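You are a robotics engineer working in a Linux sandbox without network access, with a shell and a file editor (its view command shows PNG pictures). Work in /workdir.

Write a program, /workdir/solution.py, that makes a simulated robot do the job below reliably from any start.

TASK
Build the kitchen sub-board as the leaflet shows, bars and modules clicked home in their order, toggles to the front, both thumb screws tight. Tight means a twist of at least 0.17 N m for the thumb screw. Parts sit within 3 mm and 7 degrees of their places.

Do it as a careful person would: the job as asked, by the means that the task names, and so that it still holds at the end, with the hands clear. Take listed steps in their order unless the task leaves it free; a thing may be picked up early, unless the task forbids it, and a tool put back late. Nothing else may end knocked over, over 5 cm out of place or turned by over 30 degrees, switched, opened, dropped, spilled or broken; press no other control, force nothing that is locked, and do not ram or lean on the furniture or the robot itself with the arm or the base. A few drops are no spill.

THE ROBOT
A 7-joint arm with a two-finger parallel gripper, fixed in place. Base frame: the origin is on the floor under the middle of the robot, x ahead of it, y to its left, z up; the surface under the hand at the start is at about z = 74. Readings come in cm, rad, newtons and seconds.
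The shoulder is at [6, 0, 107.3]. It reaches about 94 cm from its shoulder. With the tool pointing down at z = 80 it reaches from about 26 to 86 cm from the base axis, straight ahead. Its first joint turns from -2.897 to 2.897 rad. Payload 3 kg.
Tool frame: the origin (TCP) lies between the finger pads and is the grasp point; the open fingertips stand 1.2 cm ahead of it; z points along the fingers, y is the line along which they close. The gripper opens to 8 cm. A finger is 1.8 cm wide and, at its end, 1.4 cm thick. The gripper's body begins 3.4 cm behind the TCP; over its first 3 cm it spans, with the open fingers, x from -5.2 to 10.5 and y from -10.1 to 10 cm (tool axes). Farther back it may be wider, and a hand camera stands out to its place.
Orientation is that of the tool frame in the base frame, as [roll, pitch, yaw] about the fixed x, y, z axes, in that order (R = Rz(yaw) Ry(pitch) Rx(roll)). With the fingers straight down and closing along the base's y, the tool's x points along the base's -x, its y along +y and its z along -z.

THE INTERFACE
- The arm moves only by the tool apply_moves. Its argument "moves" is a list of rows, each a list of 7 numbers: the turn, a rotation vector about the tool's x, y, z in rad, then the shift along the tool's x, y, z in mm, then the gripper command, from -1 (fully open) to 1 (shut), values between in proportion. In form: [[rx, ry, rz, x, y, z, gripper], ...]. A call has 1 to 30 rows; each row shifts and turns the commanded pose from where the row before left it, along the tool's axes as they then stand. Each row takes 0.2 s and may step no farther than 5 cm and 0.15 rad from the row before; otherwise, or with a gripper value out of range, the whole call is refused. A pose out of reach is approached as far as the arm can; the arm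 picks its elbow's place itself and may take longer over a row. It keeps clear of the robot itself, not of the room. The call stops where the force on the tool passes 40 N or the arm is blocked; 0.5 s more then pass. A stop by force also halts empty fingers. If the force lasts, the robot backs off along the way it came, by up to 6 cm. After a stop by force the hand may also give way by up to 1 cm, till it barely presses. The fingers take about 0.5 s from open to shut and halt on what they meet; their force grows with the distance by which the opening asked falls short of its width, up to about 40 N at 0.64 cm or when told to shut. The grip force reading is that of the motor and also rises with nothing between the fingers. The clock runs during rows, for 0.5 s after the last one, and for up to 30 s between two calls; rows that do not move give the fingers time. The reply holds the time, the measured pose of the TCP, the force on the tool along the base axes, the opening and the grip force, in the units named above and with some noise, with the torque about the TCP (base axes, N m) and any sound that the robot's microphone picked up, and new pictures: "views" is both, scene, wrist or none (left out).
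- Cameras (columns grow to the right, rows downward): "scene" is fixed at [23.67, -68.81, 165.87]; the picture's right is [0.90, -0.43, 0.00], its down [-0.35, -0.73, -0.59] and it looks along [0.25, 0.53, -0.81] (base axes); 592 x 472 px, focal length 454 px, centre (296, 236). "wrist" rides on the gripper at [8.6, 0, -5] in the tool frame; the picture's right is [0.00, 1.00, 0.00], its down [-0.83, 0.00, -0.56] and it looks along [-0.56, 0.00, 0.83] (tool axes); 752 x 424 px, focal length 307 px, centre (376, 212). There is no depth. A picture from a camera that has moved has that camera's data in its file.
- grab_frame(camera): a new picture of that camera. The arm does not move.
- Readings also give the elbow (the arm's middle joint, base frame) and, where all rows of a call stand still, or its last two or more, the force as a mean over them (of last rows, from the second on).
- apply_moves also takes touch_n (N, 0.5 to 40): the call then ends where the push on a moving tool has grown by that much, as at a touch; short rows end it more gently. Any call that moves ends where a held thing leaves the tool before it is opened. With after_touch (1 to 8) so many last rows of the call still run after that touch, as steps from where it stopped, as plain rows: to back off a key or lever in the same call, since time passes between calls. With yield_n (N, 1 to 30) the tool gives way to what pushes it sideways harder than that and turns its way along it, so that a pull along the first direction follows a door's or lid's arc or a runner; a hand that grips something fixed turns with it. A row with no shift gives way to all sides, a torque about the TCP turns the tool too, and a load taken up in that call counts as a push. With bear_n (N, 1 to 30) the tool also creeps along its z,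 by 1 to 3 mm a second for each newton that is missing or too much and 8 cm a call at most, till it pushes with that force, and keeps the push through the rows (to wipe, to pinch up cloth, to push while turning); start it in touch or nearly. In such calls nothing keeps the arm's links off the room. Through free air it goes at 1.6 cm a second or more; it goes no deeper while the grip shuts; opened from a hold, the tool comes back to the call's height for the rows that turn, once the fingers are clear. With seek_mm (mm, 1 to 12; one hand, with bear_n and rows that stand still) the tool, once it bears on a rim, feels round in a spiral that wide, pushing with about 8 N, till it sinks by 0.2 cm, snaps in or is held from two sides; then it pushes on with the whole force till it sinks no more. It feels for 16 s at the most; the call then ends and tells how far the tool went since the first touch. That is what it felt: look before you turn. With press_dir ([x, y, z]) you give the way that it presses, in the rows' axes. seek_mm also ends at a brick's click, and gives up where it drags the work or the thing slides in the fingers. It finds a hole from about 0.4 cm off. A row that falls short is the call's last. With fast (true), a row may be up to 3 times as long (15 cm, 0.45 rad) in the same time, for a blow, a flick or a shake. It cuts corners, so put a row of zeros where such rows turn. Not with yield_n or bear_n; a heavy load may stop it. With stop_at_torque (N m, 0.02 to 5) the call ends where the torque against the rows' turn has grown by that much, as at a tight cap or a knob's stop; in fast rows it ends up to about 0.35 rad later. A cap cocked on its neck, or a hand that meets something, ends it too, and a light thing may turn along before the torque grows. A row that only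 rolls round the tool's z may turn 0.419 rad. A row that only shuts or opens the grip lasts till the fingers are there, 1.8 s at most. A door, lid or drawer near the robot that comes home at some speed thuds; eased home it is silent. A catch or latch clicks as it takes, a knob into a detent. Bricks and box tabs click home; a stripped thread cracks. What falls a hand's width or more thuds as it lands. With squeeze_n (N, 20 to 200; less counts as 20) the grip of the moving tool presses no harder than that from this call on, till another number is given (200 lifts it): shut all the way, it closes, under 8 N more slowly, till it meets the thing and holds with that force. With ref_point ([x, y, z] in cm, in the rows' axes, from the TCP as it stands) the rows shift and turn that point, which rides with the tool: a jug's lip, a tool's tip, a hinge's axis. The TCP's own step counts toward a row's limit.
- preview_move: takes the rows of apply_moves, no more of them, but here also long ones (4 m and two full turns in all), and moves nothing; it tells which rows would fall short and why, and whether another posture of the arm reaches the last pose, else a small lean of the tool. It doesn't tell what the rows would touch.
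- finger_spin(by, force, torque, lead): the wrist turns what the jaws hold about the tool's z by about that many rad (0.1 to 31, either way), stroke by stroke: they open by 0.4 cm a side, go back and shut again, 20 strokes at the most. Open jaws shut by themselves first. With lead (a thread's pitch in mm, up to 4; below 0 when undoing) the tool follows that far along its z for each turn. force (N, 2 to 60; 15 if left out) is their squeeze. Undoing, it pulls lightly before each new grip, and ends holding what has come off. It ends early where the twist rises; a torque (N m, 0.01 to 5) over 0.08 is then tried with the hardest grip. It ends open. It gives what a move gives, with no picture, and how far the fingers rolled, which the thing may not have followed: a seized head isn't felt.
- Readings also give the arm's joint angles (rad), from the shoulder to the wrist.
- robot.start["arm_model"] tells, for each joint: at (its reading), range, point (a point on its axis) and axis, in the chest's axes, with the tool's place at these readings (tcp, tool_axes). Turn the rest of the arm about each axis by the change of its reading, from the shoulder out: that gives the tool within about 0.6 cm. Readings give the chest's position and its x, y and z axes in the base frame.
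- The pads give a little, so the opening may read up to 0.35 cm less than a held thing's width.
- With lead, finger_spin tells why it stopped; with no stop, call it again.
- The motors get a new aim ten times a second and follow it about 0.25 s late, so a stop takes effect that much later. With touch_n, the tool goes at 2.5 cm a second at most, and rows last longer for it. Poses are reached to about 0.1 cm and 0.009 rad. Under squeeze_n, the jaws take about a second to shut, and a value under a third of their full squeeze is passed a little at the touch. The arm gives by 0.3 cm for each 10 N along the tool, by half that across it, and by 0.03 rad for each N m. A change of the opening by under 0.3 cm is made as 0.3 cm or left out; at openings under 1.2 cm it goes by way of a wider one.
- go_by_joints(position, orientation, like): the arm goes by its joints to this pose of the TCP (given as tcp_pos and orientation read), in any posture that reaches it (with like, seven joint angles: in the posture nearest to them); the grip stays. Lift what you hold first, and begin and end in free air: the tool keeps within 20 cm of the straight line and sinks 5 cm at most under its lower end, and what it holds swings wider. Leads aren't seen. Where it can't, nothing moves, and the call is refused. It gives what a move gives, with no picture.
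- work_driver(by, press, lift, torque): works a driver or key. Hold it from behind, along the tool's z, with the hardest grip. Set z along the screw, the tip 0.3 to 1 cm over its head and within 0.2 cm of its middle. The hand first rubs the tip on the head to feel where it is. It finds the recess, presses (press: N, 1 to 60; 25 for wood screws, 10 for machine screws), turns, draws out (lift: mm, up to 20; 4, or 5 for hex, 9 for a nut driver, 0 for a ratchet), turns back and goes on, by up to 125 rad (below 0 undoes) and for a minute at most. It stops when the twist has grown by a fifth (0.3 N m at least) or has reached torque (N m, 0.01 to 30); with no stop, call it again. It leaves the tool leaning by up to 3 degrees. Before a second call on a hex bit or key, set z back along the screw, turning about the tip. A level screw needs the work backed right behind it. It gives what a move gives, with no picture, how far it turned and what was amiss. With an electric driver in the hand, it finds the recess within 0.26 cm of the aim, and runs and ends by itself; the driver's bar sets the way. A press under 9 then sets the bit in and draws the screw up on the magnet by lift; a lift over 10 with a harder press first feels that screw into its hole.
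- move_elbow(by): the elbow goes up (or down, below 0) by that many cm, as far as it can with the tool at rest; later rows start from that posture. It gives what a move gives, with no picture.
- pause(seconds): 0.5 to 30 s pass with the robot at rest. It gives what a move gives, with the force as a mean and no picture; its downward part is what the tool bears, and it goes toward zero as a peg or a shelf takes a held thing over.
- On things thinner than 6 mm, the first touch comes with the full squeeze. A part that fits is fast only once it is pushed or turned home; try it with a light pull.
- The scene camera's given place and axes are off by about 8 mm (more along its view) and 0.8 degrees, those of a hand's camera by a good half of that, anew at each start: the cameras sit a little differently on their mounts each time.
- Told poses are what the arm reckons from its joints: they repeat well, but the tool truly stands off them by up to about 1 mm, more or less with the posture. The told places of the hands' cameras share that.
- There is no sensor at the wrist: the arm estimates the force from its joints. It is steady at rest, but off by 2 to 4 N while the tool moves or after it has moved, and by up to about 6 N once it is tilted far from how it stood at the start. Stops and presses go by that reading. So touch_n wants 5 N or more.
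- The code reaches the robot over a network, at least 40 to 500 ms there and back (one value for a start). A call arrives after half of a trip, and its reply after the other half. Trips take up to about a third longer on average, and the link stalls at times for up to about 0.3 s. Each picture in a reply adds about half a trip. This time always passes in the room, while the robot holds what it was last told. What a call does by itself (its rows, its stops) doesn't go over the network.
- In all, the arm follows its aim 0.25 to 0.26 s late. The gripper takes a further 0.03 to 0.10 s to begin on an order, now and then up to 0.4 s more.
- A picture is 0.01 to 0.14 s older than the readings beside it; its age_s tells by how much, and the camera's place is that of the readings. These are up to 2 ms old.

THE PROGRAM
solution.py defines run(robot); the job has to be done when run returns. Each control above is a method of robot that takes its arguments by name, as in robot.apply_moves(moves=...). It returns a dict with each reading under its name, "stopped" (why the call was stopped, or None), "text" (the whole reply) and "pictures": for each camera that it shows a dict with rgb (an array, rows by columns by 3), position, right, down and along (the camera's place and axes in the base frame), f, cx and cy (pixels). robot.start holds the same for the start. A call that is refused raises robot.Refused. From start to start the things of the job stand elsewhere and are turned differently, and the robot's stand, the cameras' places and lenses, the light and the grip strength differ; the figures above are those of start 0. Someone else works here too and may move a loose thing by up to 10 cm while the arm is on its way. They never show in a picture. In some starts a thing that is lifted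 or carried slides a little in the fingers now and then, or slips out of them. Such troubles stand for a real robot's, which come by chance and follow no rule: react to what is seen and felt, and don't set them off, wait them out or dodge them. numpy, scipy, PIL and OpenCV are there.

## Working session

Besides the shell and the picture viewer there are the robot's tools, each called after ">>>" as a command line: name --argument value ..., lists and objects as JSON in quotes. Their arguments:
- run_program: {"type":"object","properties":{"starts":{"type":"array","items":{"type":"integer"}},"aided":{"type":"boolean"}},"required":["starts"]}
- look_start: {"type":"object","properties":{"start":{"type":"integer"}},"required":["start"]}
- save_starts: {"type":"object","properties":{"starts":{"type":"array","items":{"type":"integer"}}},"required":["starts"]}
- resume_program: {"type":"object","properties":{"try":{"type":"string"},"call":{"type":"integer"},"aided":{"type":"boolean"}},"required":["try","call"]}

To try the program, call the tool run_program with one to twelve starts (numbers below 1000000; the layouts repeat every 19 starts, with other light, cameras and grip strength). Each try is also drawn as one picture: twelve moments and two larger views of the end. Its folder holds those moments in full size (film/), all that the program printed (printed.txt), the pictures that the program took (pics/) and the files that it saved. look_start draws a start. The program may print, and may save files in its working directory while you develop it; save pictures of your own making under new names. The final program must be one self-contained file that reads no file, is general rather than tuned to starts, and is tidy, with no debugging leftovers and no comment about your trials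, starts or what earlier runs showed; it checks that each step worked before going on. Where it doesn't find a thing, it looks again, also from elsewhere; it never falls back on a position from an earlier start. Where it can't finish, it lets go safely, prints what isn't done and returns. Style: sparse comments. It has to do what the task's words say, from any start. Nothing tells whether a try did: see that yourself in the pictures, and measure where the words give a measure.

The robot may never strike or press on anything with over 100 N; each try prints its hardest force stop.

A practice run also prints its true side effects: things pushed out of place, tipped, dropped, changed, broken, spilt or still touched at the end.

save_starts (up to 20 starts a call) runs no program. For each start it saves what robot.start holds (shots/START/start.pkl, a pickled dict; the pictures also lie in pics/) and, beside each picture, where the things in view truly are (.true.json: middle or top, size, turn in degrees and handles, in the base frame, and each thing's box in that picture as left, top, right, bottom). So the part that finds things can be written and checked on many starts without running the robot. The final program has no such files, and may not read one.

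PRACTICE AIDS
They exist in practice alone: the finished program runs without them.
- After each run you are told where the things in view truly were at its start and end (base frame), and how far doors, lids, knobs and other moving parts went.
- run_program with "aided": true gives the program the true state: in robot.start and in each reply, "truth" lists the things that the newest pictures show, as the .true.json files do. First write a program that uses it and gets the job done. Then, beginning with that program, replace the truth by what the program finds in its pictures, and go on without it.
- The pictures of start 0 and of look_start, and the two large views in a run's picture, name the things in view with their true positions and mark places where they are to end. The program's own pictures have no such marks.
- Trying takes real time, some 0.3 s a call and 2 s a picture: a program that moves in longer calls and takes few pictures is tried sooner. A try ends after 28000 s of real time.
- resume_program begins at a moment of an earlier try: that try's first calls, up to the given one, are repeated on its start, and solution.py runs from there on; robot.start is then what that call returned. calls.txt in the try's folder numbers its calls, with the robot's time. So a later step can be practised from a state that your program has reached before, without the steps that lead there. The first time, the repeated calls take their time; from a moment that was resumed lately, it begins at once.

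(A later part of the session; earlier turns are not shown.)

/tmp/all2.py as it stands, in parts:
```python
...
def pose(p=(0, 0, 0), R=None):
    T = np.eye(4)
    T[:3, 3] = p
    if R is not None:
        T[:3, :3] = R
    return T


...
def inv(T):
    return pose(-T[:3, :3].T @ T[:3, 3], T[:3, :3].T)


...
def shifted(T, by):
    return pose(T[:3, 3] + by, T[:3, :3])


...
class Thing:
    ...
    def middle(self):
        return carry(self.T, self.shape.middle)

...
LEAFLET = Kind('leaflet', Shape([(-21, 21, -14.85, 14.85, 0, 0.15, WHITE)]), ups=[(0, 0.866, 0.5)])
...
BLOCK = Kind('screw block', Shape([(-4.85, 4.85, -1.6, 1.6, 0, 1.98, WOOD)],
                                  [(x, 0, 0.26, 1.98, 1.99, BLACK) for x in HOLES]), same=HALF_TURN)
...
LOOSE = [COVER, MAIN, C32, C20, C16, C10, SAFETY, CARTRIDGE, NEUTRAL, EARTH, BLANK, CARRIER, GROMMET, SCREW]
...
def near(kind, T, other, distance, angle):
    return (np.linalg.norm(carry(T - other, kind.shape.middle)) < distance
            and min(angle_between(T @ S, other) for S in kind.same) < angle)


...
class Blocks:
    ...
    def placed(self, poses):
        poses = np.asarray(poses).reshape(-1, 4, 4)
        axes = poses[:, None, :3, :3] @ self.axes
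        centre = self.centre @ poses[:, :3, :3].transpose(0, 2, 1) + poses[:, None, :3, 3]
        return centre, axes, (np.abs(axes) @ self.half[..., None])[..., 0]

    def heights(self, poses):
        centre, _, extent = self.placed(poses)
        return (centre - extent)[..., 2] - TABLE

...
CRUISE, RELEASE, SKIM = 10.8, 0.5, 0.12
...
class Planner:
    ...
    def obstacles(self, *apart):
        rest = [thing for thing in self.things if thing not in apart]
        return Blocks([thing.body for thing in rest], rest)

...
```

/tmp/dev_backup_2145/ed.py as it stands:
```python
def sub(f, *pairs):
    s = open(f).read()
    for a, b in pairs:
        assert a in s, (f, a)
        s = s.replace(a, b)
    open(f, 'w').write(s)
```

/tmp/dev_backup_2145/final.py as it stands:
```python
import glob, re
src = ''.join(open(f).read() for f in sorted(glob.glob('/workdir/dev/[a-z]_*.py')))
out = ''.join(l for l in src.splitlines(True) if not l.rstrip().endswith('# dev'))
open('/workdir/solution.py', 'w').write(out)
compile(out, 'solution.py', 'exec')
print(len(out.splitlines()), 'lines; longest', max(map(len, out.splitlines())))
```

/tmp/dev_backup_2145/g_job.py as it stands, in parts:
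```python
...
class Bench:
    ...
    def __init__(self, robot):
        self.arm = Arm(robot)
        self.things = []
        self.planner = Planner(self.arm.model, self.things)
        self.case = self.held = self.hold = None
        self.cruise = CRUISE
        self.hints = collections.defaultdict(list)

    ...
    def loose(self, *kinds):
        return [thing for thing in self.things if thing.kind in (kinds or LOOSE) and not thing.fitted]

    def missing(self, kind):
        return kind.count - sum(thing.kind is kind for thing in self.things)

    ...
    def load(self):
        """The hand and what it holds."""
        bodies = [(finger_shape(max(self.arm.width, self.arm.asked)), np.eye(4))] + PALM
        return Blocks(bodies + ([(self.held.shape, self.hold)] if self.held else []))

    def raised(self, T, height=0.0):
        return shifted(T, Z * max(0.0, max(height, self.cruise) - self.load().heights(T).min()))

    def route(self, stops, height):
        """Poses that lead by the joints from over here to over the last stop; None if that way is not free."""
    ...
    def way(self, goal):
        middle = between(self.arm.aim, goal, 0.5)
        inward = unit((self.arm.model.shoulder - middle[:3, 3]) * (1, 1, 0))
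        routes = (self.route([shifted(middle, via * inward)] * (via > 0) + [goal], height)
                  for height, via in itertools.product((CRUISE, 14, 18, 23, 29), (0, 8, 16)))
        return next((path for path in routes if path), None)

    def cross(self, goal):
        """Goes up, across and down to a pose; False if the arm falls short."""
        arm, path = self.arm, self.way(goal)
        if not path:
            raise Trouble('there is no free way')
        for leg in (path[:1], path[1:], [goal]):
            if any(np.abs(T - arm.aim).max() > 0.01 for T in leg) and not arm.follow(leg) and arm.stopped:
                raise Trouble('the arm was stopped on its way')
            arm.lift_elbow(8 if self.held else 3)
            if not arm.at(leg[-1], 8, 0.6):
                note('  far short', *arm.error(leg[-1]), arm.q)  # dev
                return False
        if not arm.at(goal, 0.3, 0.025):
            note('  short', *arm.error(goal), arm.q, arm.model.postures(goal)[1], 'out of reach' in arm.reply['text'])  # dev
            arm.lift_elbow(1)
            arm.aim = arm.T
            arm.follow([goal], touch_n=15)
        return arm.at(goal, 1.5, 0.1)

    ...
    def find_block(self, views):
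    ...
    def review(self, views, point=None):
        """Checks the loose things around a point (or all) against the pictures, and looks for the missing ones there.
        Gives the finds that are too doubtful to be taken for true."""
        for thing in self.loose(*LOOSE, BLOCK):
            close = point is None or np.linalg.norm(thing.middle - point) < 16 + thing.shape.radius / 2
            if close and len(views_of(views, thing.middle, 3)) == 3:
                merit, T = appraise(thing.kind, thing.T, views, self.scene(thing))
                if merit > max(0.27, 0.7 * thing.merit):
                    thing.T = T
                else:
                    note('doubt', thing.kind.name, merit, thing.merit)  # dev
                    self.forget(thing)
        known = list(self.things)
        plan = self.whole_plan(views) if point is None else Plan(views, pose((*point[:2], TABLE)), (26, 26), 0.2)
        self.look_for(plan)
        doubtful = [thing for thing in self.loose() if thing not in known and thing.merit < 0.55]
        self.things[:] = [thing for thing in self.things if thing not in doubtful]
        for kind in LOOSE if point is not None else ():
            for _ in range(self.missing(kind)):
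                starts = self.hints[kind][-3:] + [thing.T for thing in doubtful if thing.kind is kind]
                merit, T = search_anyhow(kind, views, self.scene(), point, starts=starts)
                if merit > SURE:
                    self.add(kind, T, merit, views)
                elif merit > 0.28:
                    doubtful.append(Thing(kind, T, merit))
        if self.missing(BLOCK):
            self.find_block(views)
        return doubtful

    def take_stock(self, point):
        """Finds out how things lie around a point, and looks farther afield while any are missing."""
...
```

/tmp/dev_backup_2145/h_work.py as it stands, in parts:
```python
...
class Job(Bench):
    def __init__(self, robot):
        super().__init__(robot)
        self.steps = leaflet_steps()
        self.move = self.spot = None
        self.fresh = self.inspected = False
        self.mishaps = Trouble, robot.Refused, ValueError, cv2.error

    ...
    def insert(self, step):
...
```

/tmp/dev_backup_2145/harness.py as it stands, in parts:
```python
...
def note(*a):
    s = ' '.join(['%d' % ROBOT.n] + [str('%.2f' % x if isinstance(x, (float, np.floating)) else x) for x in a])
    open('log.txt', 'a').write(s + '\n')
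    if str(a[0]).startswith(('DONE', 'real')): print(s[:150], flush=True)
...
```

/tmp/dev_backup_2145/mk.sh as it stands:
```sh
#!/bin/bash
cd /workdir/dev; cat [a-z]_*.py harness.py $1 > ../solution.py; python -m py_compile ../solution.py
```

```bash
cd /workdir/dev; cat ed.py; cat > /tmp/e1.py <<'E'
import sys; sys.path.insert(0,'/workdir/dev')
from ed import sub
sub('g_job.py',
("""        self.case = self.held = self.hold = None
""","""        self.case = self.held = self.hold = self.move = None
"""),
("""    def raised(self, T, height=0.0):
        return shifted(T, Z * max(0.0, max(height, self.cruise) - self.load().heights(T).min()))
""","""    def headroom(self, T):
        \"\"\"How high the hand keeps at a pose. A firmly held thing goes no higher than is needed to clear what is near.\"\"\"
        if not self.held or self.move.rough or any(map(self.missing, LOOSE)):
            return self.cruise
        frame, blocks = inv(self.case.T), self.planner.obstacles(self.held)
        (centre,), _, (extent,) = self.load().placed(frame @ T)
        (others,), _, (spans,) = blocks.placed(frame)
        apart = np.maximum(np.abs(centre[:, None] - others) - extent[:, None] - spans, 0)
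        close = np.linalg.norm(apart[..., :2], axis=2) < [7 if owner.fitted else 11 for owner in blocks.owners]
        bottoms = (centre - extent)[:, 2:]
        tops = (others + spans)[:, 2] - (bottoms - bottoms.min())
        return min(tops[close].max(initial=0.7) + 2.5, self.cruise)

    def raised(self, T, height=0.0):
        return shifted(T, Z * max(0.0, max(height, self.headroom(T)) - self.load().heights(T).min()))
"""),
("""        routes = (self.route([shifted(middle, via * inward)] * (via > 0) + [goal], height)
                  for height, via in itertools.product((CRUISE, 14, 18, 23, 29), (0, 8, 16)))
""","""        routes = (self.route([shifted(middle, via * inward)] * (via > 0) + [goal], height)
                  for height, via in [(0, 0), *itertools.product((CRUISE, 14, 18, 23, 29), (0, 8, 16))])
"""),
("""        if self.missing(BLOCK):
            self.find_block(views)
        return doubtful
""","""        if self.missing(BLOCK):
            self.find_block(views)
        spots = self.planner.spots[:, :2]
        return [thing for thing in doubtful if np.linalg.norm(spots - thing.middle[:2], axis=1).min() < 3]
"""))
sub('h_work.py',("self.move = self.spot = None","self.spot = None"))
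E
python /tmp/e1.py; python final.py; python lint.py; cat core.py; cat toy.py | head -70
```

```text
def sub(f, *pairs):
    s = open(f).read()
    for a, b in pairs:
        assert a in s, (f, a)
        s = s.replace(a, b)
    open(f, 'w').write(s)
2463 lines; longest 121
unused def run
attrs never read set()
from vw import *
import os
_src=''.join(open(os.environ['FPLAN'] if 'FPLAN' in os.environ and _f.endswith('f_plan.py') else _f).read() for _f in sorted(glob.glob('/workdir/dev/[a-z]_*.py'))); open('/tmp/all%d.py' % (os.getpid() % 4),'w').write(_src); exec(compile(_src, '/tmp/all%d.py' % (os.getpid() % 4), 'exec'))
def note(*a): print(*a)
def keep(*a): pass
np.set_printoptions(precision=2,suppress=True,linewidth=170)
def overlay(v,items,s=2,crop=False,g=1.0):
    im=cv2.resize(cv2.convertScaleAbs(v.rgb[...,::-1],alpha=g),None,fx=s,fy=s,interpolation=cv2.INTER_CUBIC); al=[np.zeros((0,2))]
    for sh,T in items:
        m=v.match(sh,T,[i for i in items if i[1] is not T],2); uv=v.project(carry(T,m.points)); al.append(uv)
        for p,w in zip(uv,m.weight): cv2.circle(im,tuple(np.round(((p+0.5)*s-0.5)*16).astype(int)),9,(0,255,0) if w>0.15 else (255,0,255),-1,cv2.LINE_AA,4)
    al=np.vstack(al)
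    if crop and len(al):
        a=np.maximum((al.min(0)-12)*s,0).astype(int);b=((al.max(0)+12)*s).astype(int); im=im[a[1]:b[1],a[0]:b[0]]
    return im
def stock_dump(*a): pass
from drop import *
def hand_model(things, kind, case, tool, mu=1.0):
    q = Rotation.from_matrix(tool[:3, :3]).as_quat()[[3, 0, 1, 2]]
    xml = '<mujoco><option timestep="0.0005" cone="elliptic" impratio="10" integrator="implicitfast"/><default><geom friction="0.4 0.002 0.0002" condim="4" solref="0.003 1" density="900"/></default><worldbody><geom type="plane" pos="0 0 0.74" size="3 3 1"/>'
    xml += ''.join(body(*t.body) for t in things) + body(UNDER, case) + body(kind.shape, np.eye(4), True)
    xml += '<body pos="%f %f %f" gravcomp="1"><inertial pos="0 0 0" mass="1" diaginertia="1e-3 1e-3 1e-3"/>' % tuple(tool[:3, 3] / 100)
    xml += ''.join('<joint name="j%d" type="slide" axis="%d %d %d" damping="120"/>' % (k, *np.eye(3)[k]) for k in range(3)) + '<body quat="%f %f %f %f">' % tuple(q)
    for s in (1, -1):
        f = Shape([(-0.9, 0.9, 0, 1.42 * s, -0.75, 1.2, 0), (-1, 1, 0.2 * s, 2.0 * s, -1.8, -0.75, 0), (-1.05, 1.05, 0.3 * s, 2.65 * s, -3.5, -1.8, 0)])
        xml += '<body gravcomp="1"><joint name="f%d" type="slide" axis="0 %d 0" damping="150" armature="0.3" range="0 0.04"/>%s</body>' % (s > 0, s, geoms(f, 'friction="%f 0.005 0.0001" contype="2" conaffinity="1"' % mu))
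    xml += '</body></body></worldbody><equality><joint joint1="f0" joint2="f1" solref="0.002 1"/></equality><actuator>'
    xml += ''.join('<position joint="j%d" kp="%d"/>' % (k, (6600, 6600, 3300)[k]) for k in range(3)) + ''.join('<position joint="f%d" kp="8000" forcerange="-22 22"/>' % k for k in range(2)) + '</actuator></mujoco>'
    return mujoco.MjModel.from_xml_string(xml)
class Toy:
    def __init__(s, P, th, case, tool, opening, rng, mu=1.0):
        tool = shifted(tool, rng.normal(0, 0.05, 3)); s.m = hand_model([t for t in P.things if t is not th], th.kind, case, tool, mu); s.d = d = mujoco.MjData(s.m)
        d.qpos[:3] = th.T[:3, 3] / 100; d.qpos[3:7] = Rotation.from_matrix(th.T[:3, :3]).as_quat()[[3, 0, 1, 2]]
        d.qpos[9] = d.ctrl[2] = 0.04; d.qpos[10:] = d.ctrl[3:] = opening / 200
    def force(s): return s.d.actuator_force[:3]
    def go(s, by, touch=99, bear=0):
        n = max(1, int(np.linalg.norm(by) / 0.02))
        for k in range(n):
            s.d.ctrl[:3] += np.array(by) / n / 100
            if bear: s.d.ctrl[2] -= (bear + s.force()[2]) * 2e-6
            mujoco.mj_step(s.m, s.d, 16)
            if np.linalg.norm(s.force()) > touch: return False
        return True
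    def jaws(s, w): s.d.ctrl[3:] = w / 200; mujoco.mj_step(s.m, s.d, 1200)
    @property
    def T(s): return pose(s.d.qpos[:3] * 100, Rotation.from_quat(s.d.qpos[[4, 5, 6, 3]]).as_matrix())
    def leave(s): s.go(Z * 6); mujoco.mj_step(s.m, s.d, 2000); return s.T
def take(P, case, m, rng):
    th = m.thing; t = Toy(P, th, case, m.source @ m.grip, m.opening, rng); t.go(-Z * 4, 11)
    if t.d.qpos[9] > 0.003: return 'blocked', t.leave()
    t.d.ctrl[2] = t.d.qpos[9]; t.jaws(-1); w = t.d.qpos[10:].sum() * 100; z = carry(t.T, th.shape.middle)[2]
    if w > 0.25 and t.go(Z * 2, 23):
        t.go(Z * 4); mujoco.mj_step(t.m, t.d, 1000)
        if carry(t.T, th.shape.middle)[2] > z + 4.5: return 'ok', t.T
    t.jaws(m.opening); return 'miss', t.leave()
def drag(P, case, th, tool, by, top, rng):
    t = Toy(P, th, case, tool, 0, rng, 0.8)
    if top:
        if not t.go(-Z * 4.8, 8): t.go(by, 20, 7)
    elif t.go(-Z * 4, 8):
        t.go(by, 15); t.go(-0.3 * unit(by))
    return t.leave()
```

```bash
cd /workdir/dev; cat > /tmp/e2.py <<'E'
import sys; sys.path.insert(0,'/workdir/dev')
from ed import sub
sub('g_job.py',
("How high the hand keeps at a pose. A firmly held thing goes no higher than is needed to clear what is near.",
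 "How high the hand keeps at a pose. A firmly held thing goes just high enough to clear what is near."),
("""        for leg in (path[:1], path[1:], [goal]):
""","""        if self.held: note('  carry', np.round(self.load().heights(path).min(1), 1)[::max(1, len(path) // 14)])  # dev
        for leg in (path[:1], path[1:], [goal]):
"""))
E
python /tmp/e2.py; python final.py; python lint.py; ./mk.sh x4.py
```

```text
2463 lines; longest 120
unused def run
attrs never read set()
```

>>> run_program --starts '[87,47,35,69,75]'

```text
start 87: the program ran to its end; ended at 2071 s after 830 calls; force stops 0; side effects: none; picture: runs/045_start87/film.png
truly, at the start (base frame, cm): cable grommet middle [37.6, 25.6, 75.2], turned 128.0 degrees; cable grommet middle [59.1, 7.1, 75.2], turned -139.0 degrees; cable grommet middle [25.2, 37.6, 75.2], turned -38.0 degrees; cable grommet middle [68.5, 11.1, 75.2], turned 125.0 degrees; board cover middle [79.6, 31.1, 75.9], turned 23.0 degrees; ten amp breaker middle [35.3, 61.6, 77.7], turned -37.0 degrees; twenty amp breaker middle [38.9, 71.1, 77.7], turned -49.0 degrees; sixteen amp breaker middle [31.9, 71.9, 77.7], turned -32.0 degrees; thirty-two amp breaker middle [31.0, 79.8, 77.7], turned -58.0 degrees; blank module middle [23.4, 80.8, 77.3], turned -49.0 degrees; sixteen amp breaker middle [18.3, 81.8, 77.7], turned -45.0 degrees; twenty amp breaker middle [24.9, 49.9, 77.7], turned -12.0 degrees; main switch module middle [23.4, 58.5, 77.7], turned -47.0 degrees; safety switch module middle [17.5, 63.7, 77.7], turned -39.0 degrees; surge arrester carrier middle [10.4, 74.6, 74.9], turned -111.0 degrees; surge cartridge middle [-0.5, 64.0, 74.9], turned -32.0 degrees
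truly, at the end (base frame, cm): cable grommet middle [43.0, 35.3, 76.9], turned -45.0 degrees; cable grommet middle [35.2, 43.1, 76.9], turned -45.0 degrees; board cover middle [44.9, 44.9, 80.1], turned -45.0 degrees; ten amp breaker middle [50.6, 39.2, 79.6], turned -45.0 degrees; twenty amp breaker middle [48.1, 41.7, 79.6], turned -45.0 degrees; sixteen amp breaker middle [46.8, 43.0, 79.6], turned -45.0 degrees; thirty-two amp breaker middle [44.3, 45.5, 79.6], turned -45.0 degrees; blank module middle [51.9, 37.9, 79.2], turned -45.0 degrees; sixteen amp breaker middle [49.3, 40.5, 79.6], turned -45.0 degrees; twenty amp breaker middle [45.5, 44.3, 79.6], turned -45.0 degrees; main switch module middle [38.5, 51.3, 79.6], turned -45.0 degrees; safety switch module middle [41.1, 48.7, 79.6], turned -45.0 degrees; surge cartridge middle [43.0, 46.8, 80.7], turned -45.0 degrees; thumb screw middle [57.8, 40.8, 80.8], turned -124.0 degrees; thumb screw middle [32.0, 49.0, 80.8], turned -72.0 degrees; leaflet middle [66.9, 71.4, 87.3], turned -49.0 degrees
Looking again (grommet): it slipped out of the fingers.
Looking again (neutral bar): the neutral bar is not between the fingers.
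Looking again (surge carrier): it slipped out of the fingers.
The sub-board is built.
830 real 1292s cpu 151s 656 MB

start 47: the program ran to its end; ended at 2225 s after 846 calls; force stops 0; side effects: none; picture: runs/045_start47/film.png
truly, at the start (base frame, cm): cable grommet middle [40.4, 29.0, 75.2], turned -139.0 degrees; cable grommet middle [55.3, 14.3, 75.2], turned 125.0 degrees; cable grommet middle [62.1, 13.9, 75.2], turned -78.0 degrees; cable grommet middle [65.1, 35.4, 75.2], turned 50.0 degrees; board cover middle [82.3, 28.0, 75.9], turned -38.0 degrees; ten amp breaker middle [44.0, 65.0, 77.7], turned -37.0 degrees; twenty amp breaker middle [39.5, 66.7, 77.7], turned -49.0 degrees; sixteen amp breaker middle [37.6, 70.4, 77.7], turned -40.0 degrees; thirty-two amp breaker middle [33.3, 73.9, 77.7], turned -48.0 degrees; blank module middle [31.7, 79.6, 77.3], turned -41.0 degrees; sixteen amp breaker middle [29.2, 83.9, 77.7], turned -32.0 degrees; twenty amp breaker middle [35.5, 54.4, 77.7], turned -51.0 degrees; main switch module middle [31.6, 60.5, 77.7], turned -48.0 degrees; safety switch module middle [22.7, 66.5, 77.7], turned -16.0 degrees; surge arrester carrier middle [31.4, 43.5, 74.9], turned -111.0 degrees; surge cartridge middle [12.8, 80.5, 74.9], turned 32.0 degrees
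truly, at the end (base frame, cm): cable grommet middle [42.3, 43.1, 76.9], turned 135.0 degrees; cable grommet middle [50.1, 35.3, 76.9], turned 135.0 degrees; board cover middle [52.0, 44.9, 80.1], turned -45.0 degrees; ten amp breaker middle [57.7, 39.2, 79.6], turned -45.0 degrees; twenty amp breaker middle [55.1, 41.7, 79.6], turned -45.0 degrees; sixteen amp breaker middle [53.9, 43.0, 79.6], turned -45.0 degrees; thirty-two amp breaker middle [51.3, 45.5, 79.6], turned -45.0 degrees; blank module middle [59.0, 37.9, 79.2], turned -45.0 degrees; sixteen amp breaker middle [56.4, 40.5, 79.6], turned -45.0 degrees; twenty amp breaker middle [52.6, 44.3, 79.6], turned -45.0 degrees; main switch module middle [45.6, 51.3, 79.6], turned -45.0 degrees; safety switch module middle [48.1, 48.7, 79.6], turned -45.0 degrees; surge cartridge middle [50.1, 46.8, 80.7], turned -45.0 degrees; thumb screw middle [64.8, 40.8, 80.8], turned -125.0 degrees; thumb screw middle [39.1, 49.0, 80.8], turned -133.0 degrees; leaflet middle [62.7, 70.6, 87.3], turned -49.0 degrees
Looking again (surge carrier): it slipped out of the fingers.
Looking again (surge cartridge): it slipped out of the fingers.
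Looking again (16 A breaker): it slipped out of the fingers.
Looking again (cover): it slipped out of the fingers.
The sub-board is built.
846 real 1334s cpu 114s 445 MB

start 35: the program ran to its end; ended at 2130 s after 851 calls; force stops 0; side effects: none; picture: runs/045_start35/film.png
truly, at the start (base frame, cm): cable grommet middle [39.5, 23.3, 75.2], turned -107.0 degrees; cable grommet middle [64.6, 43.2, 75.2], turned -2.0 degrees; cable grommet middle [58.0, 21.0, 75.2], turned 42.0 degrees; cable grommet middle [62.6, 4.2, 75.2], turned 41.0 degrees; board cover middle [83.8, 24.7, 75.9], turned 42.0 degrees; ten amp breaker middle [34.8, 54.6, 77.7], turned -33.0 degrees; twenty amp breaker middle [36.4, 64.5, 77.7], turned -39.0 degrees; sixteen amp breaker middle [28.0, 62.0, 77.7], turned -42.0 degrees; thirty-two amp breaker middle [33.7, 75.8, 77.7], turned -28.0 degrees; blank module middle [25.9, 77.1, 77.3], turned -14.0 degrees; sixteen amp breaker middle [18.2, 78.2, 77.7], turned -43.0 degrees; twenty amp breaker middle [24.8, 42.0, 77.7], turned -35.0 degrees; main switch module middle [24.1, 51.9, 77.7], turned -41.0 degrees; safety switch module middle [14.1, 62.8, 75.8], turned -110.0 degrees; surge arrester carrier middle [43.7, 61.6, 74.9], turned -59.0 degrees; surge cartridge middle [31.4, 31.5, 74.9], turned 21.0 degrees
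truly, at the end (base frame, cm): cable grommet middle [35.3, 36.0, 76.9], turned 135.0 degrees; cable grommet middle [43.0, 28.2, 76.9], turned -45.0 degrees; board cover middle [44.9, 37.9, 80.1], turned 135.0 degrees; ten amp breaker middle [50.6, 32.1, 79.6], turned -45.0 degrees; twenty amp breaker middle [48.1, 34.6, 79.6], turned -45.0 degrees; sixteen amp breaker middle [46.8, 35.9, 79.6], turned -45.0 degrees; thirty-two amp breaker middle [44.3, 38.5, 79.6], turned -45.0 degrees; blank module middle [51.9, 30.8, 79.2], turned -45.0 degrees; sixteen amp breaker middle [49.4, 33.4, 79.6], turned -45.0 degrees; twenty amp breaker middle [45.5, 37.2, 79.6], turned -45.0 degrees; main switch module middle [38.5, 44.2, 79.6], turned -45.0 degrees; safety switch module middle [41.1, 41.6, 79.6], turned -45.0 degrees; surge cartridge middle [43.0, 39.8, 80.7], turned -45.0 degrees; thumb screw middle [57.8, 33.7, 80.8], turned 58.0 degrees; thumb screw middle [32.0, 41.9, 80.8], turned 72.0 degrees; leaflet middle [65.7, 64.9, 87.3], turned -39.0 degrees
Looking again (earth bar): it slipped out of the fingers.
Looking again (earth bar): it slipped out of the fingers.
Looking again (safety switch): it slipped out of the fingers.
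The sub-board is built.
851 real 1323s cpu 122s 433 MB

start 69: the program ran to its end; ended at 2891 s after 1129 calls; force stops 0; side effects: none; picture: runs/045_start69/film.png
truly, at the start (base frame, cm): cable grommet middle [57.6, 16.7, 75.2], turned -167.0 degrees; cable grommet middle [60.0, 24.3, 75.2], turned -37.0 degrees; cable grommet middle [65.6, 16.6, 75.2], turned -2.0 degrees; cable grommet middle [78.5, 13.9, 75.2], turned -2.0 degrees; board cover middle [84.5, 38.9, 75.9], turned -59.0 degrees; ten amp breaker middle [40.2, 66.2, 77.7], turned -55.0 degrees; twenty amp breaker middle [36.1, 71.9, 77.7], turned -55.0 degrees; sixteen amp breaker middle [36.4, 78.6, 77.7], turned -45.0 degrees; thirty-two amp breaker middle [32.0, 81.4, 77.7], turned -38.0 degrees; blank module middle [25.6, 80.8, 77.3], turned -46.0 degrees; sixteen amp breaker middle [21.7, 83.5, 77.7], turned -58.0 degrees; twenty amp breaker middle [32.1, 42.4, 77.7], turned -17.0 degrees; main switch module middle [26.6, 47.3, 77.7], turned -39.0 degrees; safety switch module middle [18.5, 72.0, 77.7], turned -6.0 degrees; surge arrester carrier middle [7.6, 83.3, 74.9], turned 18.0 degrees; surge cartridge middle [18.5, 52.5, 74.9], turned 72.0 degrees
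truly, at the end (base frame, cm): cable grommet middle [46.6, 38.8, 76.9], turned -45.0 degrees; cable grommet middle [38.8, 46.6, 76.9], turned 135.0 degrees; board cover middle [48.4, 48.5, 80.1], turned -45.0 degrees; ten amp breaker middle [54.2, 42.7, 79.6], turned -45.0 degrees; twenty amp breaker middle [51.6, 45.3, 79.6], turned -45.0 degrees; sixteen amp breaker middle [50.3, 46.5, 79.6], turned -45.0 degrees; thirty-two amp breaker middle [47.8, 49.1, 79.6], turned -45.0 degrees; blank module middle [55.4, 41.4, 79.2], turned -45.0 degrees; sixteen amp breaker middle [52.9, 44.0, 79.6], turned -45.0 degrees; twenty amp breaker middle [49.1, 47.8, 79.6], turned -45.0 degrees; main switch module middle [42.1, 54.8, 79.6], turned -45.0 degrees; safety switch module middle [44.6, 52.3, 79.6], turned -45.0 degrees; surge cartridge middle [46.5, 50.3, 80.7], turned 135.0 degrees; thumb screw middle [61.3, 44.3, 80.8], turned -40.0 degrees; thumb screw middle [35.6, 52.5, 80.8], turned -25.0 degrees; leaflet middle [63.6, 74.3, 87.3], turned -43.0 degrees
Looking again (grommet): the grommet does not go in.
Looking again (neutral bar): it slipped out of the fingers.
Looking again (surge carrier): the surge carrier is not where it was.
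Looking again (surge cartridge): it slipped out of the fingers.
Looking again (surge cartridge): it slipped out of the fingers.
Looking again (surge cartridge): it slipped out of the fingers.
Looking again (20 A breaker): it slipped out of the fingers.
Looking again (20 A breaker): it slipped out of the fingers.
Looking again (10 A breaker): it slipped out of the fingers.
The sub-board is built.
1129 real 1748s cpu 222s 737 MB

start 75: the program ran to its end; ended at 2550 s after 957 calls; force stops 0; side effects: none; picture: runs/045_start75/film.png
truly, at the start (base frame, cm): cable grommet middle [37.6, 19.1, 75.2], turned -122.0 degrees; cable grommet middle [60.6, -1.1, 75.2], turned 40.0 degrees; cable grommet middle [36.5, 12.3, 75.2], turned 147.0 degrees; cable grommet middle [39.8, 6.9, 75.2], turned -77.0 degrees; board cover middle [72.9, 7.5, 75.9], turned 130.0 degrees; ten amp breaker middle [39.7, 50.3, 77.7], turned -60.0 degrees; twenty amp breaker middle [35.4, 53.6, 77.7], turned -39.0 degrees; sixteen amp breaker middle [31.1, 55.6, 77.7], turned -51.0 degrees; thirty-two amp breaker middle [22.5, 57.6, 77.7], turned -48.0 degrees; blank module middle [36.5, 71.1, 74.9], turned 89.0 degrees; sixteen amp breaker middle [21.1, 73.9, 77.7], turned -63.0 degrees; twenty amp breaker middle [22.7, 37.6, 77.7], turned -85.0 degrees; main switch module middle [21.0, 48.0, 77.7], turned -62.0 degrees; safety switch module middle [12.4, 52.2, 77.7], turned -17.0 degrees; surge arrester carrier middle [19.5, 27.5, 74.9], turned -126.0 degrees; surge cartridge middle [9.6, 71.9, 74.9], turned 7.0 degrees
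truly, at the end (base frame, cm): cable grommet middle [35.2, 28.9, 76.9], turned -45.0 degrees; cable grommet middle [43.1, 21.1, 76.9], turned 135.0 degrees; board cover middle [44.9, 30.8, 80.1], turned 135.0 degrees; ten amp breaker middle [50.6, 25.0, 79.6], turned -45.0 degrees; twenty amp breaker middle [48.1, 27.6, 79.6], turned -45.0 degrees; sixteen amp breaker middle [46.8, 28.9, 79.6], turned -45.0 degrees; thirty-two amp breaker middle [44.3, 31.4, 79.6], turned -45.0 degrees; blank module middle [51.9, 23.8, 79.2], turned -45.0 degrees; sixteen amp breaker middle [49.4, 26.3, 79.6], turned -45.0 degrees; twenty amp breaker middle [45.5, 30.1, 79.6], turned -45.0 degrees; main switch module middle [38.5, 37.1, 79.6], turned -45.0 degrees; safety switch module middle [41.1, 34.6, 79.6], turned -45.0 degrees; surge cartridge middle [43.0, 32.6, 80.7], turned 135.0 degrees; thumb screw middle [32.0, 34.9, 80.8], turned -131.0 degrees; thumb screw middle [57.8, 26.7, 80.8], turned 144.0 degrees; leaflet middle [66.7, 50.0, 87.3], turned -39.0 degrees
Looking again (grommet): the grommet has slid in the fingers.
Looking again (grommet): it slipped out of the fingers.
Looking again (earth bar): it slipped out of the fingers.
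Looking again (16 A breaker): it slipped out of the fingers.
Looking again (16 A breaker): it slipped out of the fingers.
Looking again (16 A breaker): it slipped out of the fingers.
Looking again (thumb screw): it slipped out of the fingers.
The sub-board is built.
957 real 1495s cpu 156s 660 MB
```

```bash
cd /workdir; python dev/sl2.py | grep "^045"; grep -h "==\|carry" runs/045_start87/log.txt | cut -c1-120 | head -64; grep -h "far short\|unwound\|stopped on\|caught\|rubs\|blocked" runs/045*/log.txt | cut -c1-150
```

```text
045  35 earth bar aside tilt  30 h 14.8 gone  4.4 d 7.9 []
045  35 earth bar aside tilt  45 h  3.7 gone  0.7 d 0.4 []
045  35 safety sw final tilt   0 h 12.1 gone  0.1 d 6.2 []
045  47 surge car final tilt   0 h  9.4 gone  3.2 d 1.9 []
045  47 surge car final tilt   0 h 12.9 gone 16.8 d 12.1 []
045  47 16 A brea final tilt   0 h  7.9 gone  0.5 d 0.5 []
045  47 cover     final tilt   0 h  6.0 gone  5.5 d 5.5 []
045  69 neutral b aside tilt  30 h 12.4 gone  0.0 d 5.5 []
045  69 surge car aside tilt   0 h  3.4 gone  0.1 d 0.1 []
045  69 surge car final tilt   0 h 12.8 gone 18.7 d 3.3 [' thud']
045  69 surge car aside tilt  30 h  8.7 gone  5.9 d 0.9 []
045  69 20 A brea final tilt   0 h 16.5 gone  0.5 d 5.4 []
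045  69 20 A brea final tilt   0 h 15.3 gone  6.9 d 2.6 []
045  69 10 A brea aside tilt   9 h 15.1 gone 47.0 d 1.4 [' thud']
045  75 grommet   final tilt   0 h  8.6 gone  9.0 d 4.0 []
045  75 earth bar final tilt   0 h  9.8 gone  2.6 d 0.4 []
045  75 16 A brea final tilt   0 h 16.6 gone 10.3 d 6.1 []
045  75 16 A brea final tilt   0 h 16.7 gone  9.1 d 3.0 []
045  75 16 A brea aside tilt  30 h  3.8 gone  2.3 d 2.1 []
045  75 thumb scr final tilt  55 h 13.7 gone 57.5 d 1.5 []
045  87 grommet   final tilt   0 h  3.8 gone  0.1 d 0.0 []
045  87 surge car final tilt   0 h 14.3 gone  3.2 d 3.3 [' thud']
41 == grommet final [0.   0.   1.66] 0.98 [0.06] [25.09 37.65 75.24] t=98
62 == grommet final [0.47 0.   2.3 ] 0.98 [0.] [25.15 37.68 75.23] t=178
71   carry [ 9.9 10.  10.  10.   9.9  9.9]
95 == grommet final [0.   0.   1.66] 0.98 [0.06] [37.63 25.5  75.25] t=242
104   carry [4.9 4.9 5.  6.3 6.7 6.7 6.7 6.7 6.7 6.7 6.7 6.7 6.7 6.7 6.7 6.7 6.7 6.7 6.7]
130 == grommet final [0.   0.   1.66] 0.98 [0.06] [68.52 11.03 75.27] t=316
138   carry [ 5.   5.1  6.   6.  10.8 10.8 10.8 10.8 10.8 10.8 10.8 10.8]
163 == grommet final [0.   0.   1.66] 0.98 [0.06] [59.17  7.09 75.26] t=386
171   carry [ 3.2  4.8  5.   5.   5.4  6.1  6.7 10.8 10.8 10.8 10.8 10.8]
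197 == neutral bar final [2.68 0.   3.14] 0.82 [0.06] [56.05 26.47 75.21] t=460
259 == neutral bar final [2.68 0.   3.14] 0.82 [0.64] [52.16 21.33 75.1 ] t=623
267   carry [ 6.7  6.9  7.1  7.3  8.9  8.9  8.9  8.9  8.9  8.9  9.1  9.3 10.8 10.8 10.8 10.8]
287 == earth bar final [-2.68  0.    3.14] 0.82 [0.06] [46.78 19.03 75.2 ] t=697
295   carry [ 3.6  6.7  6.7  6.7  6.7  6.7  8.9  8.9  8.9  8.9  8.9  8.9 10.8 10.8 10.8]
316 == main switch final [0.   0.   5.78] 4.48 [0.06] [23.48 58.53 77.7 ] t=756
325   carry [9.9 9.9 9.9 9.9 9.9 9.9 9.9 9.9]
341 == safety switch final [0.   0.   5.78] 4.48 [0.06] [17.51 63.74 77.7 ] t=801
350   carry [ 9.9  9.9  9.9  9.9 10.8 10.8 10.8 10.8]
372 == surge carrier aside [ 1.01 -3.18  4.66] 1.81 [30.04] [10.48 74.58 74.88] t=865
381   carry [9.8 9.8 9.8 9.7 9.7 9.7 9.6 9.6 9.5 8.7 8.7 8.6 8.6 8.6 9.4 9.4 9.8]
395 == surge carrier final [ 0.51 -3.18  4.5 ] 1.81 [0.] [16.14 64.48 76.2 ] t=916
405   carry [ 9.8  9.8  9.8  9.8  9.8  9.8 10.8 10.8 10.8 10.8 10.8 10.8 10.8 10.8 10.8 10.8 10.8 10.8]
422 == surge carrier final [ 0.51 -3.18  4.5 ] 1.81 [0.] [16.36 64.5  76.2 ] t=973
431   carry [ 9.8  9.8  9.8  9.8  9.8 10.8 10.8 10.8 10.8 10.8 10.8 10.8 10.8 10.8 10.8 10.8 10.8 10.8]
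452 == surge cartridge aside [1.49 0.   2.55] 4.48 [55.02] [-0.52 64.02 74.84] t=1036
460   carry [5.9 5.9 5.9 6.5 7.2 7.3 7.9 7.7 7.4 7.2 7.2 7.2 7.2 7.  6.9 7.6 8.1 8.6 9. ]
470 == surge cartridge final [0.5  0.   2.94] 4.48 [0.] [16.1  64.46 75.78] t=1073
481   carry [ 6.9  9.9  9.9  9.9 10.8 10.8 10.8 10.8 10.8]
499 == 32 A breaker aside [ 0.   -1.35  5.8 ] 1.74 [15.06] [31.08 79.81 77.72] t=1117
509   carry [10.8 10.8 10.8 10.8 10.8 10.8 10.8 10.8 10.8 10.8 10.8 10.8  9.9  9.9  9.9  9.9  9.9  9.9  9.9  9.9  9.1]
519 == 32 A breaker final [0.51 0.   5.78] 4.48 [0.] [16.1  64.46 77.69] t=1157
527   carry [ 9.1  9.9  9.9 10.8 10.8 10.8 10.8 10.8]
542 == 20 A breaker final [0.51 0.   5.78] 4.48 [0.06] [24.91 49.92 77.7 ] t=1199
550   carry [10.8 10.8 10.8 10.8]
566 == 16 A breaker final [0.51 0.   5.78] 4.48 [0.06] [31.89 71.89 77.72] t=1239
575   carry [10.8 10.9 11.  11.1 11.1 11.2 11.2 11.2 11.2 11.1 11.  10.9 10.8]
589 == 20 A breaker final [0.51 0.   5.78] 4.48 [0.06] [38.96 71.1  77.72] t=1280
597   carry [10.8 10.9 11.1 11.2 11.2 11.3 11.3 11.4 11.4 11.3 11.3 11.2 11.1 11.  10.8]
611 == 16 A breaker aside [ 0.   -1.35  6.36] 1.74 [15.06] [18.36 81.82 77.71] t=1320
620   carry [9.1 9.1 9.1 9.1 9.1 9.1 9.1 9.1 9.1 9.1 9.1 9.1 9.1 9.1 6.9 5.9 5.9 5.9]
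630 == 16 A breaker final [0.51 0.   5.78] 4.48 [0.] [ 2.53 74.66 77.69] t=1353
639   carry [ 5.9  6.1  6.9  9.1  9.1  9.1  9.1  9.1  9.1  9.9  9.9 10.8 10.8 10.8 10.8 10.8 10.8 10.8 10.8 10.8 10.8 10
656 == 10 A breaker final [0.51 0.   5.78] 4.48 [0.06] [35.35 61.6  77.72] t=1401
664   carry [10.8 10.8 10.9 10.9 10.8 10.8]
687 == blank module aside [0.   0.   4.11] 1.74 [15.06] [23.41 80.77 77.32] t=1459
695   carry [3.2 3.3 3.5 3.6 3.7 3.9 4.1 4.2 4.4 4.6 4.8 5.  5.2 5.4]
705 == blank module final [0.51 0.   5.78] 4.48 [0.] [21.19 66.15 77.3 ] t=1490
714   carry [ 5.4  6.2 10.8 10.8 10.8 10.8 10.8]
741 == cover final [-1.1  -5.49  3.96] 0.72 [0.06] [79.65 31.03 75.98] t=1562
751   carry [10.8 10.9 11.  11.1 11.2 11.3 11.4 11.5 11.5 11.5 11.6 11.6 11.6 11.6 11.6 11.5 11.5 11.4 11.3 11.2 11.1 11
765 == thumb screw final [-0.24  0.    3.08] 2.44 [0.06] [ 7.89 54.67 76.1 ] t=1613
775   carry [ 5.9  6.2  6.5  6.8  7.   7.3  7.7  8.   8.3  8.6  9.2  9.3  9.8 10.1 10.8 10.8]
797 == thumb screw final [-0.24  0.    3.08] 2.44 [0.06] [ 5.26 59.62 76.1 ] t=1828
805   carry [ 4.5  4.7  4.9  5.1  5.3  5.6  5.9  6.1  9.2 10.6 10.8 10.8 10.8 10.8 10.8 10.8 10.8 10.8 10.8 10.8]
407   rubs [15.63 67.72 88.29] [-1.2 -2.3 -1.2]
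```

```bash
cd /workdir; grep -B22 "does not go in" runs/045_start69/log.txt | cut -c1-150; echo; grep -B10 "has slid" runs/045_start75/log.txt | cut -c1-150; grep -h "edge\|tip 15" runs/04[45]*/log.txt | awk '{ $1=""; print }' | sort | cut -c1-60 | paste - - - | column -t -s$'\t' | head -50
```

```text
41 == grommet final [0.   0.   2.52] 0.98 [0.03] [59.97 24.33 75.24] t=98
43   relook 0.71/0.60 [-0.09  0.06 -0.  ] 0.23
46   second 0.67 [-0.09 -0.09  0.15] 0.08
46   edge [ 0.   -0.38 -0.22 -0.45]
47   width 0.92 25.60 off [0.18 0.18 1.16] [-0.21 -0.2   0.11]
48   carry [5.  5.1 6.7 6.7 6.7 6.7 6.7 6.7 6.9 9.1 9.1 9.9 9.9 9.9 9.9]
51   in hand 0.39 0.58 [-0.5  -0.21  6.74] [ 0.05 -9.48 -0.03]
55   in hand 0.62 0.62 [ 0.12  0.03 -0.18] [-0.01  0.26 -0.01]
55   case 0.69 [-0.38  0.31 -0.07]
56   over [-0.06 -0.39 29.73] F [-0.99 -0.42 -0.8 ] 
57   touch [-0.05 -0.15 17.03] F [-0.78 -0.78 -0.  ] 13: the force on the tool changed by as much 
58   seek [ 4.19 -0.1  16.71] F [-1.35 -2.19  7.  ] 
60   in hand 0.55 0.55 [ 0.17 -0.14 -0.17] [ 0.03  0.6  -0.01]
60   case 0.65 [-0.19 -0.22 -0.1 ]
65   over [-0.63 -0.5  28.93] F [ 0.14 -0.14 -0.6 ] 
66   touch [-0.17 -0.32 16.43] F [-1.91  0.5   0.6 ] 12: the force on the tool changed by as much 
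67   seek [-0.09 -0.87 15.87] F [ 7.28 -2.06  5.7 ] 
69   in hand 0.61 0.61 [ 0.05 -0.1  -0.18] [ 0.05  0.46 -0.02]
69   case 0.68 [0.29 0.02 0.12]
74   over [-0.03 -0.47 29.12] F [-0.99 -0.71 -0.9 ] 
75   touch [ 0.02 -0.5  15.91] F [-0.57  0.28  1.5 ] 13: the force on the tool changed by as much 
76   seek [-0.24 -0.8  14.99] F [1.98 2.4  7.3 ] 
77 TROUBLE the grommet does not go in [38.28 46.86 81.65] t=238

96   tip 15 [0.38 0.2  0.77] [-4.5 -2.6 15.1]
99   after 0.69 [-0.33 -0.28 -0.32] home True
99 == grommet final [0.   0.   1.66] 0.98 [0.05] [39.8   6.92 75.27] t=261
102   relook 0.78/0.56 [-0.04  0.24 -0.  ] 0.04
105   second 0.69 [ 0.13  0.13 -0.04] 0.17
105   edge [ 0.   -0.75 -0.33 -0.53]
106   width 0.97 17.50 off [-0.4  -0.5   0.32] [0.17 0.15 0.17]
107   carry [ 4.9  6.2  6.7  6.7  6.7 10.8 10.8 10.8 10.8 10.8 10.8]
110   in hand 0.15 0.45 [ 0.52  0.08 10.49] [-0.   -6.74  0.01]
113   in hand 0.48 0.62 [ 0.32 -0.07  3.58] [-0.01  1.58 -0.02]
113 TROUBLE the grommet has slid in the fingers [46.68 40.47 81.38] t=291bash: column: command not found
```

```bash
cd /workdir/dev; cat > /tmp/e3.py <<'E'
import sys; sys.path.insert(0,'/workdir/dev')
from ed import sub
sub('g_job.py',
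("frame, blocks = inv(self.case.T), self.planner.obstacles(self.held)","frame, blocks = inv(self.case.T), self.planner.obstacles(self.held, *self.loose(LEAFLET))"))
E
python /tmp/e3.py; python final.py; python lint.py; ./mk.sh x4.py; grep -h "edge" ../runs/04[45]*/log.txt | grep -v TROUBLE | sed 's/.*\[//;s/\]//' | awk '{m=$2; if($3>m)m=$3; if($4>m)m=$4; print m}' | sort -n | tail -12 | xargs; grep -h "tip 15" ../runs/04[45]*/log.txt | sed 's/\] .*//;s/.*\[//' | awk '{print $3}' | sort -n | xargs
```

```text
2463 lines; longest 120
unused def run
attrs never read set()
-0.18 -0.17 -0.17 -0.14 -0.14 -0.13 -0.08 -0.05 0. 0.02 0.24 0.28
-0.01 0.06 0.16 0.17 0.17 0.21 0.23 0.3 0.32 0.33 0.34 0.35 0.35 0.36 0.36 0.37 0.37 0.37 0.38 0.39 0.4 0.4 0.42 0.43 0.43 0.44 0.5 0.54 0.54 0.54 0.59 0.62 0.62 0.62 0.63 0.64 0.77 0.87 1.04
```

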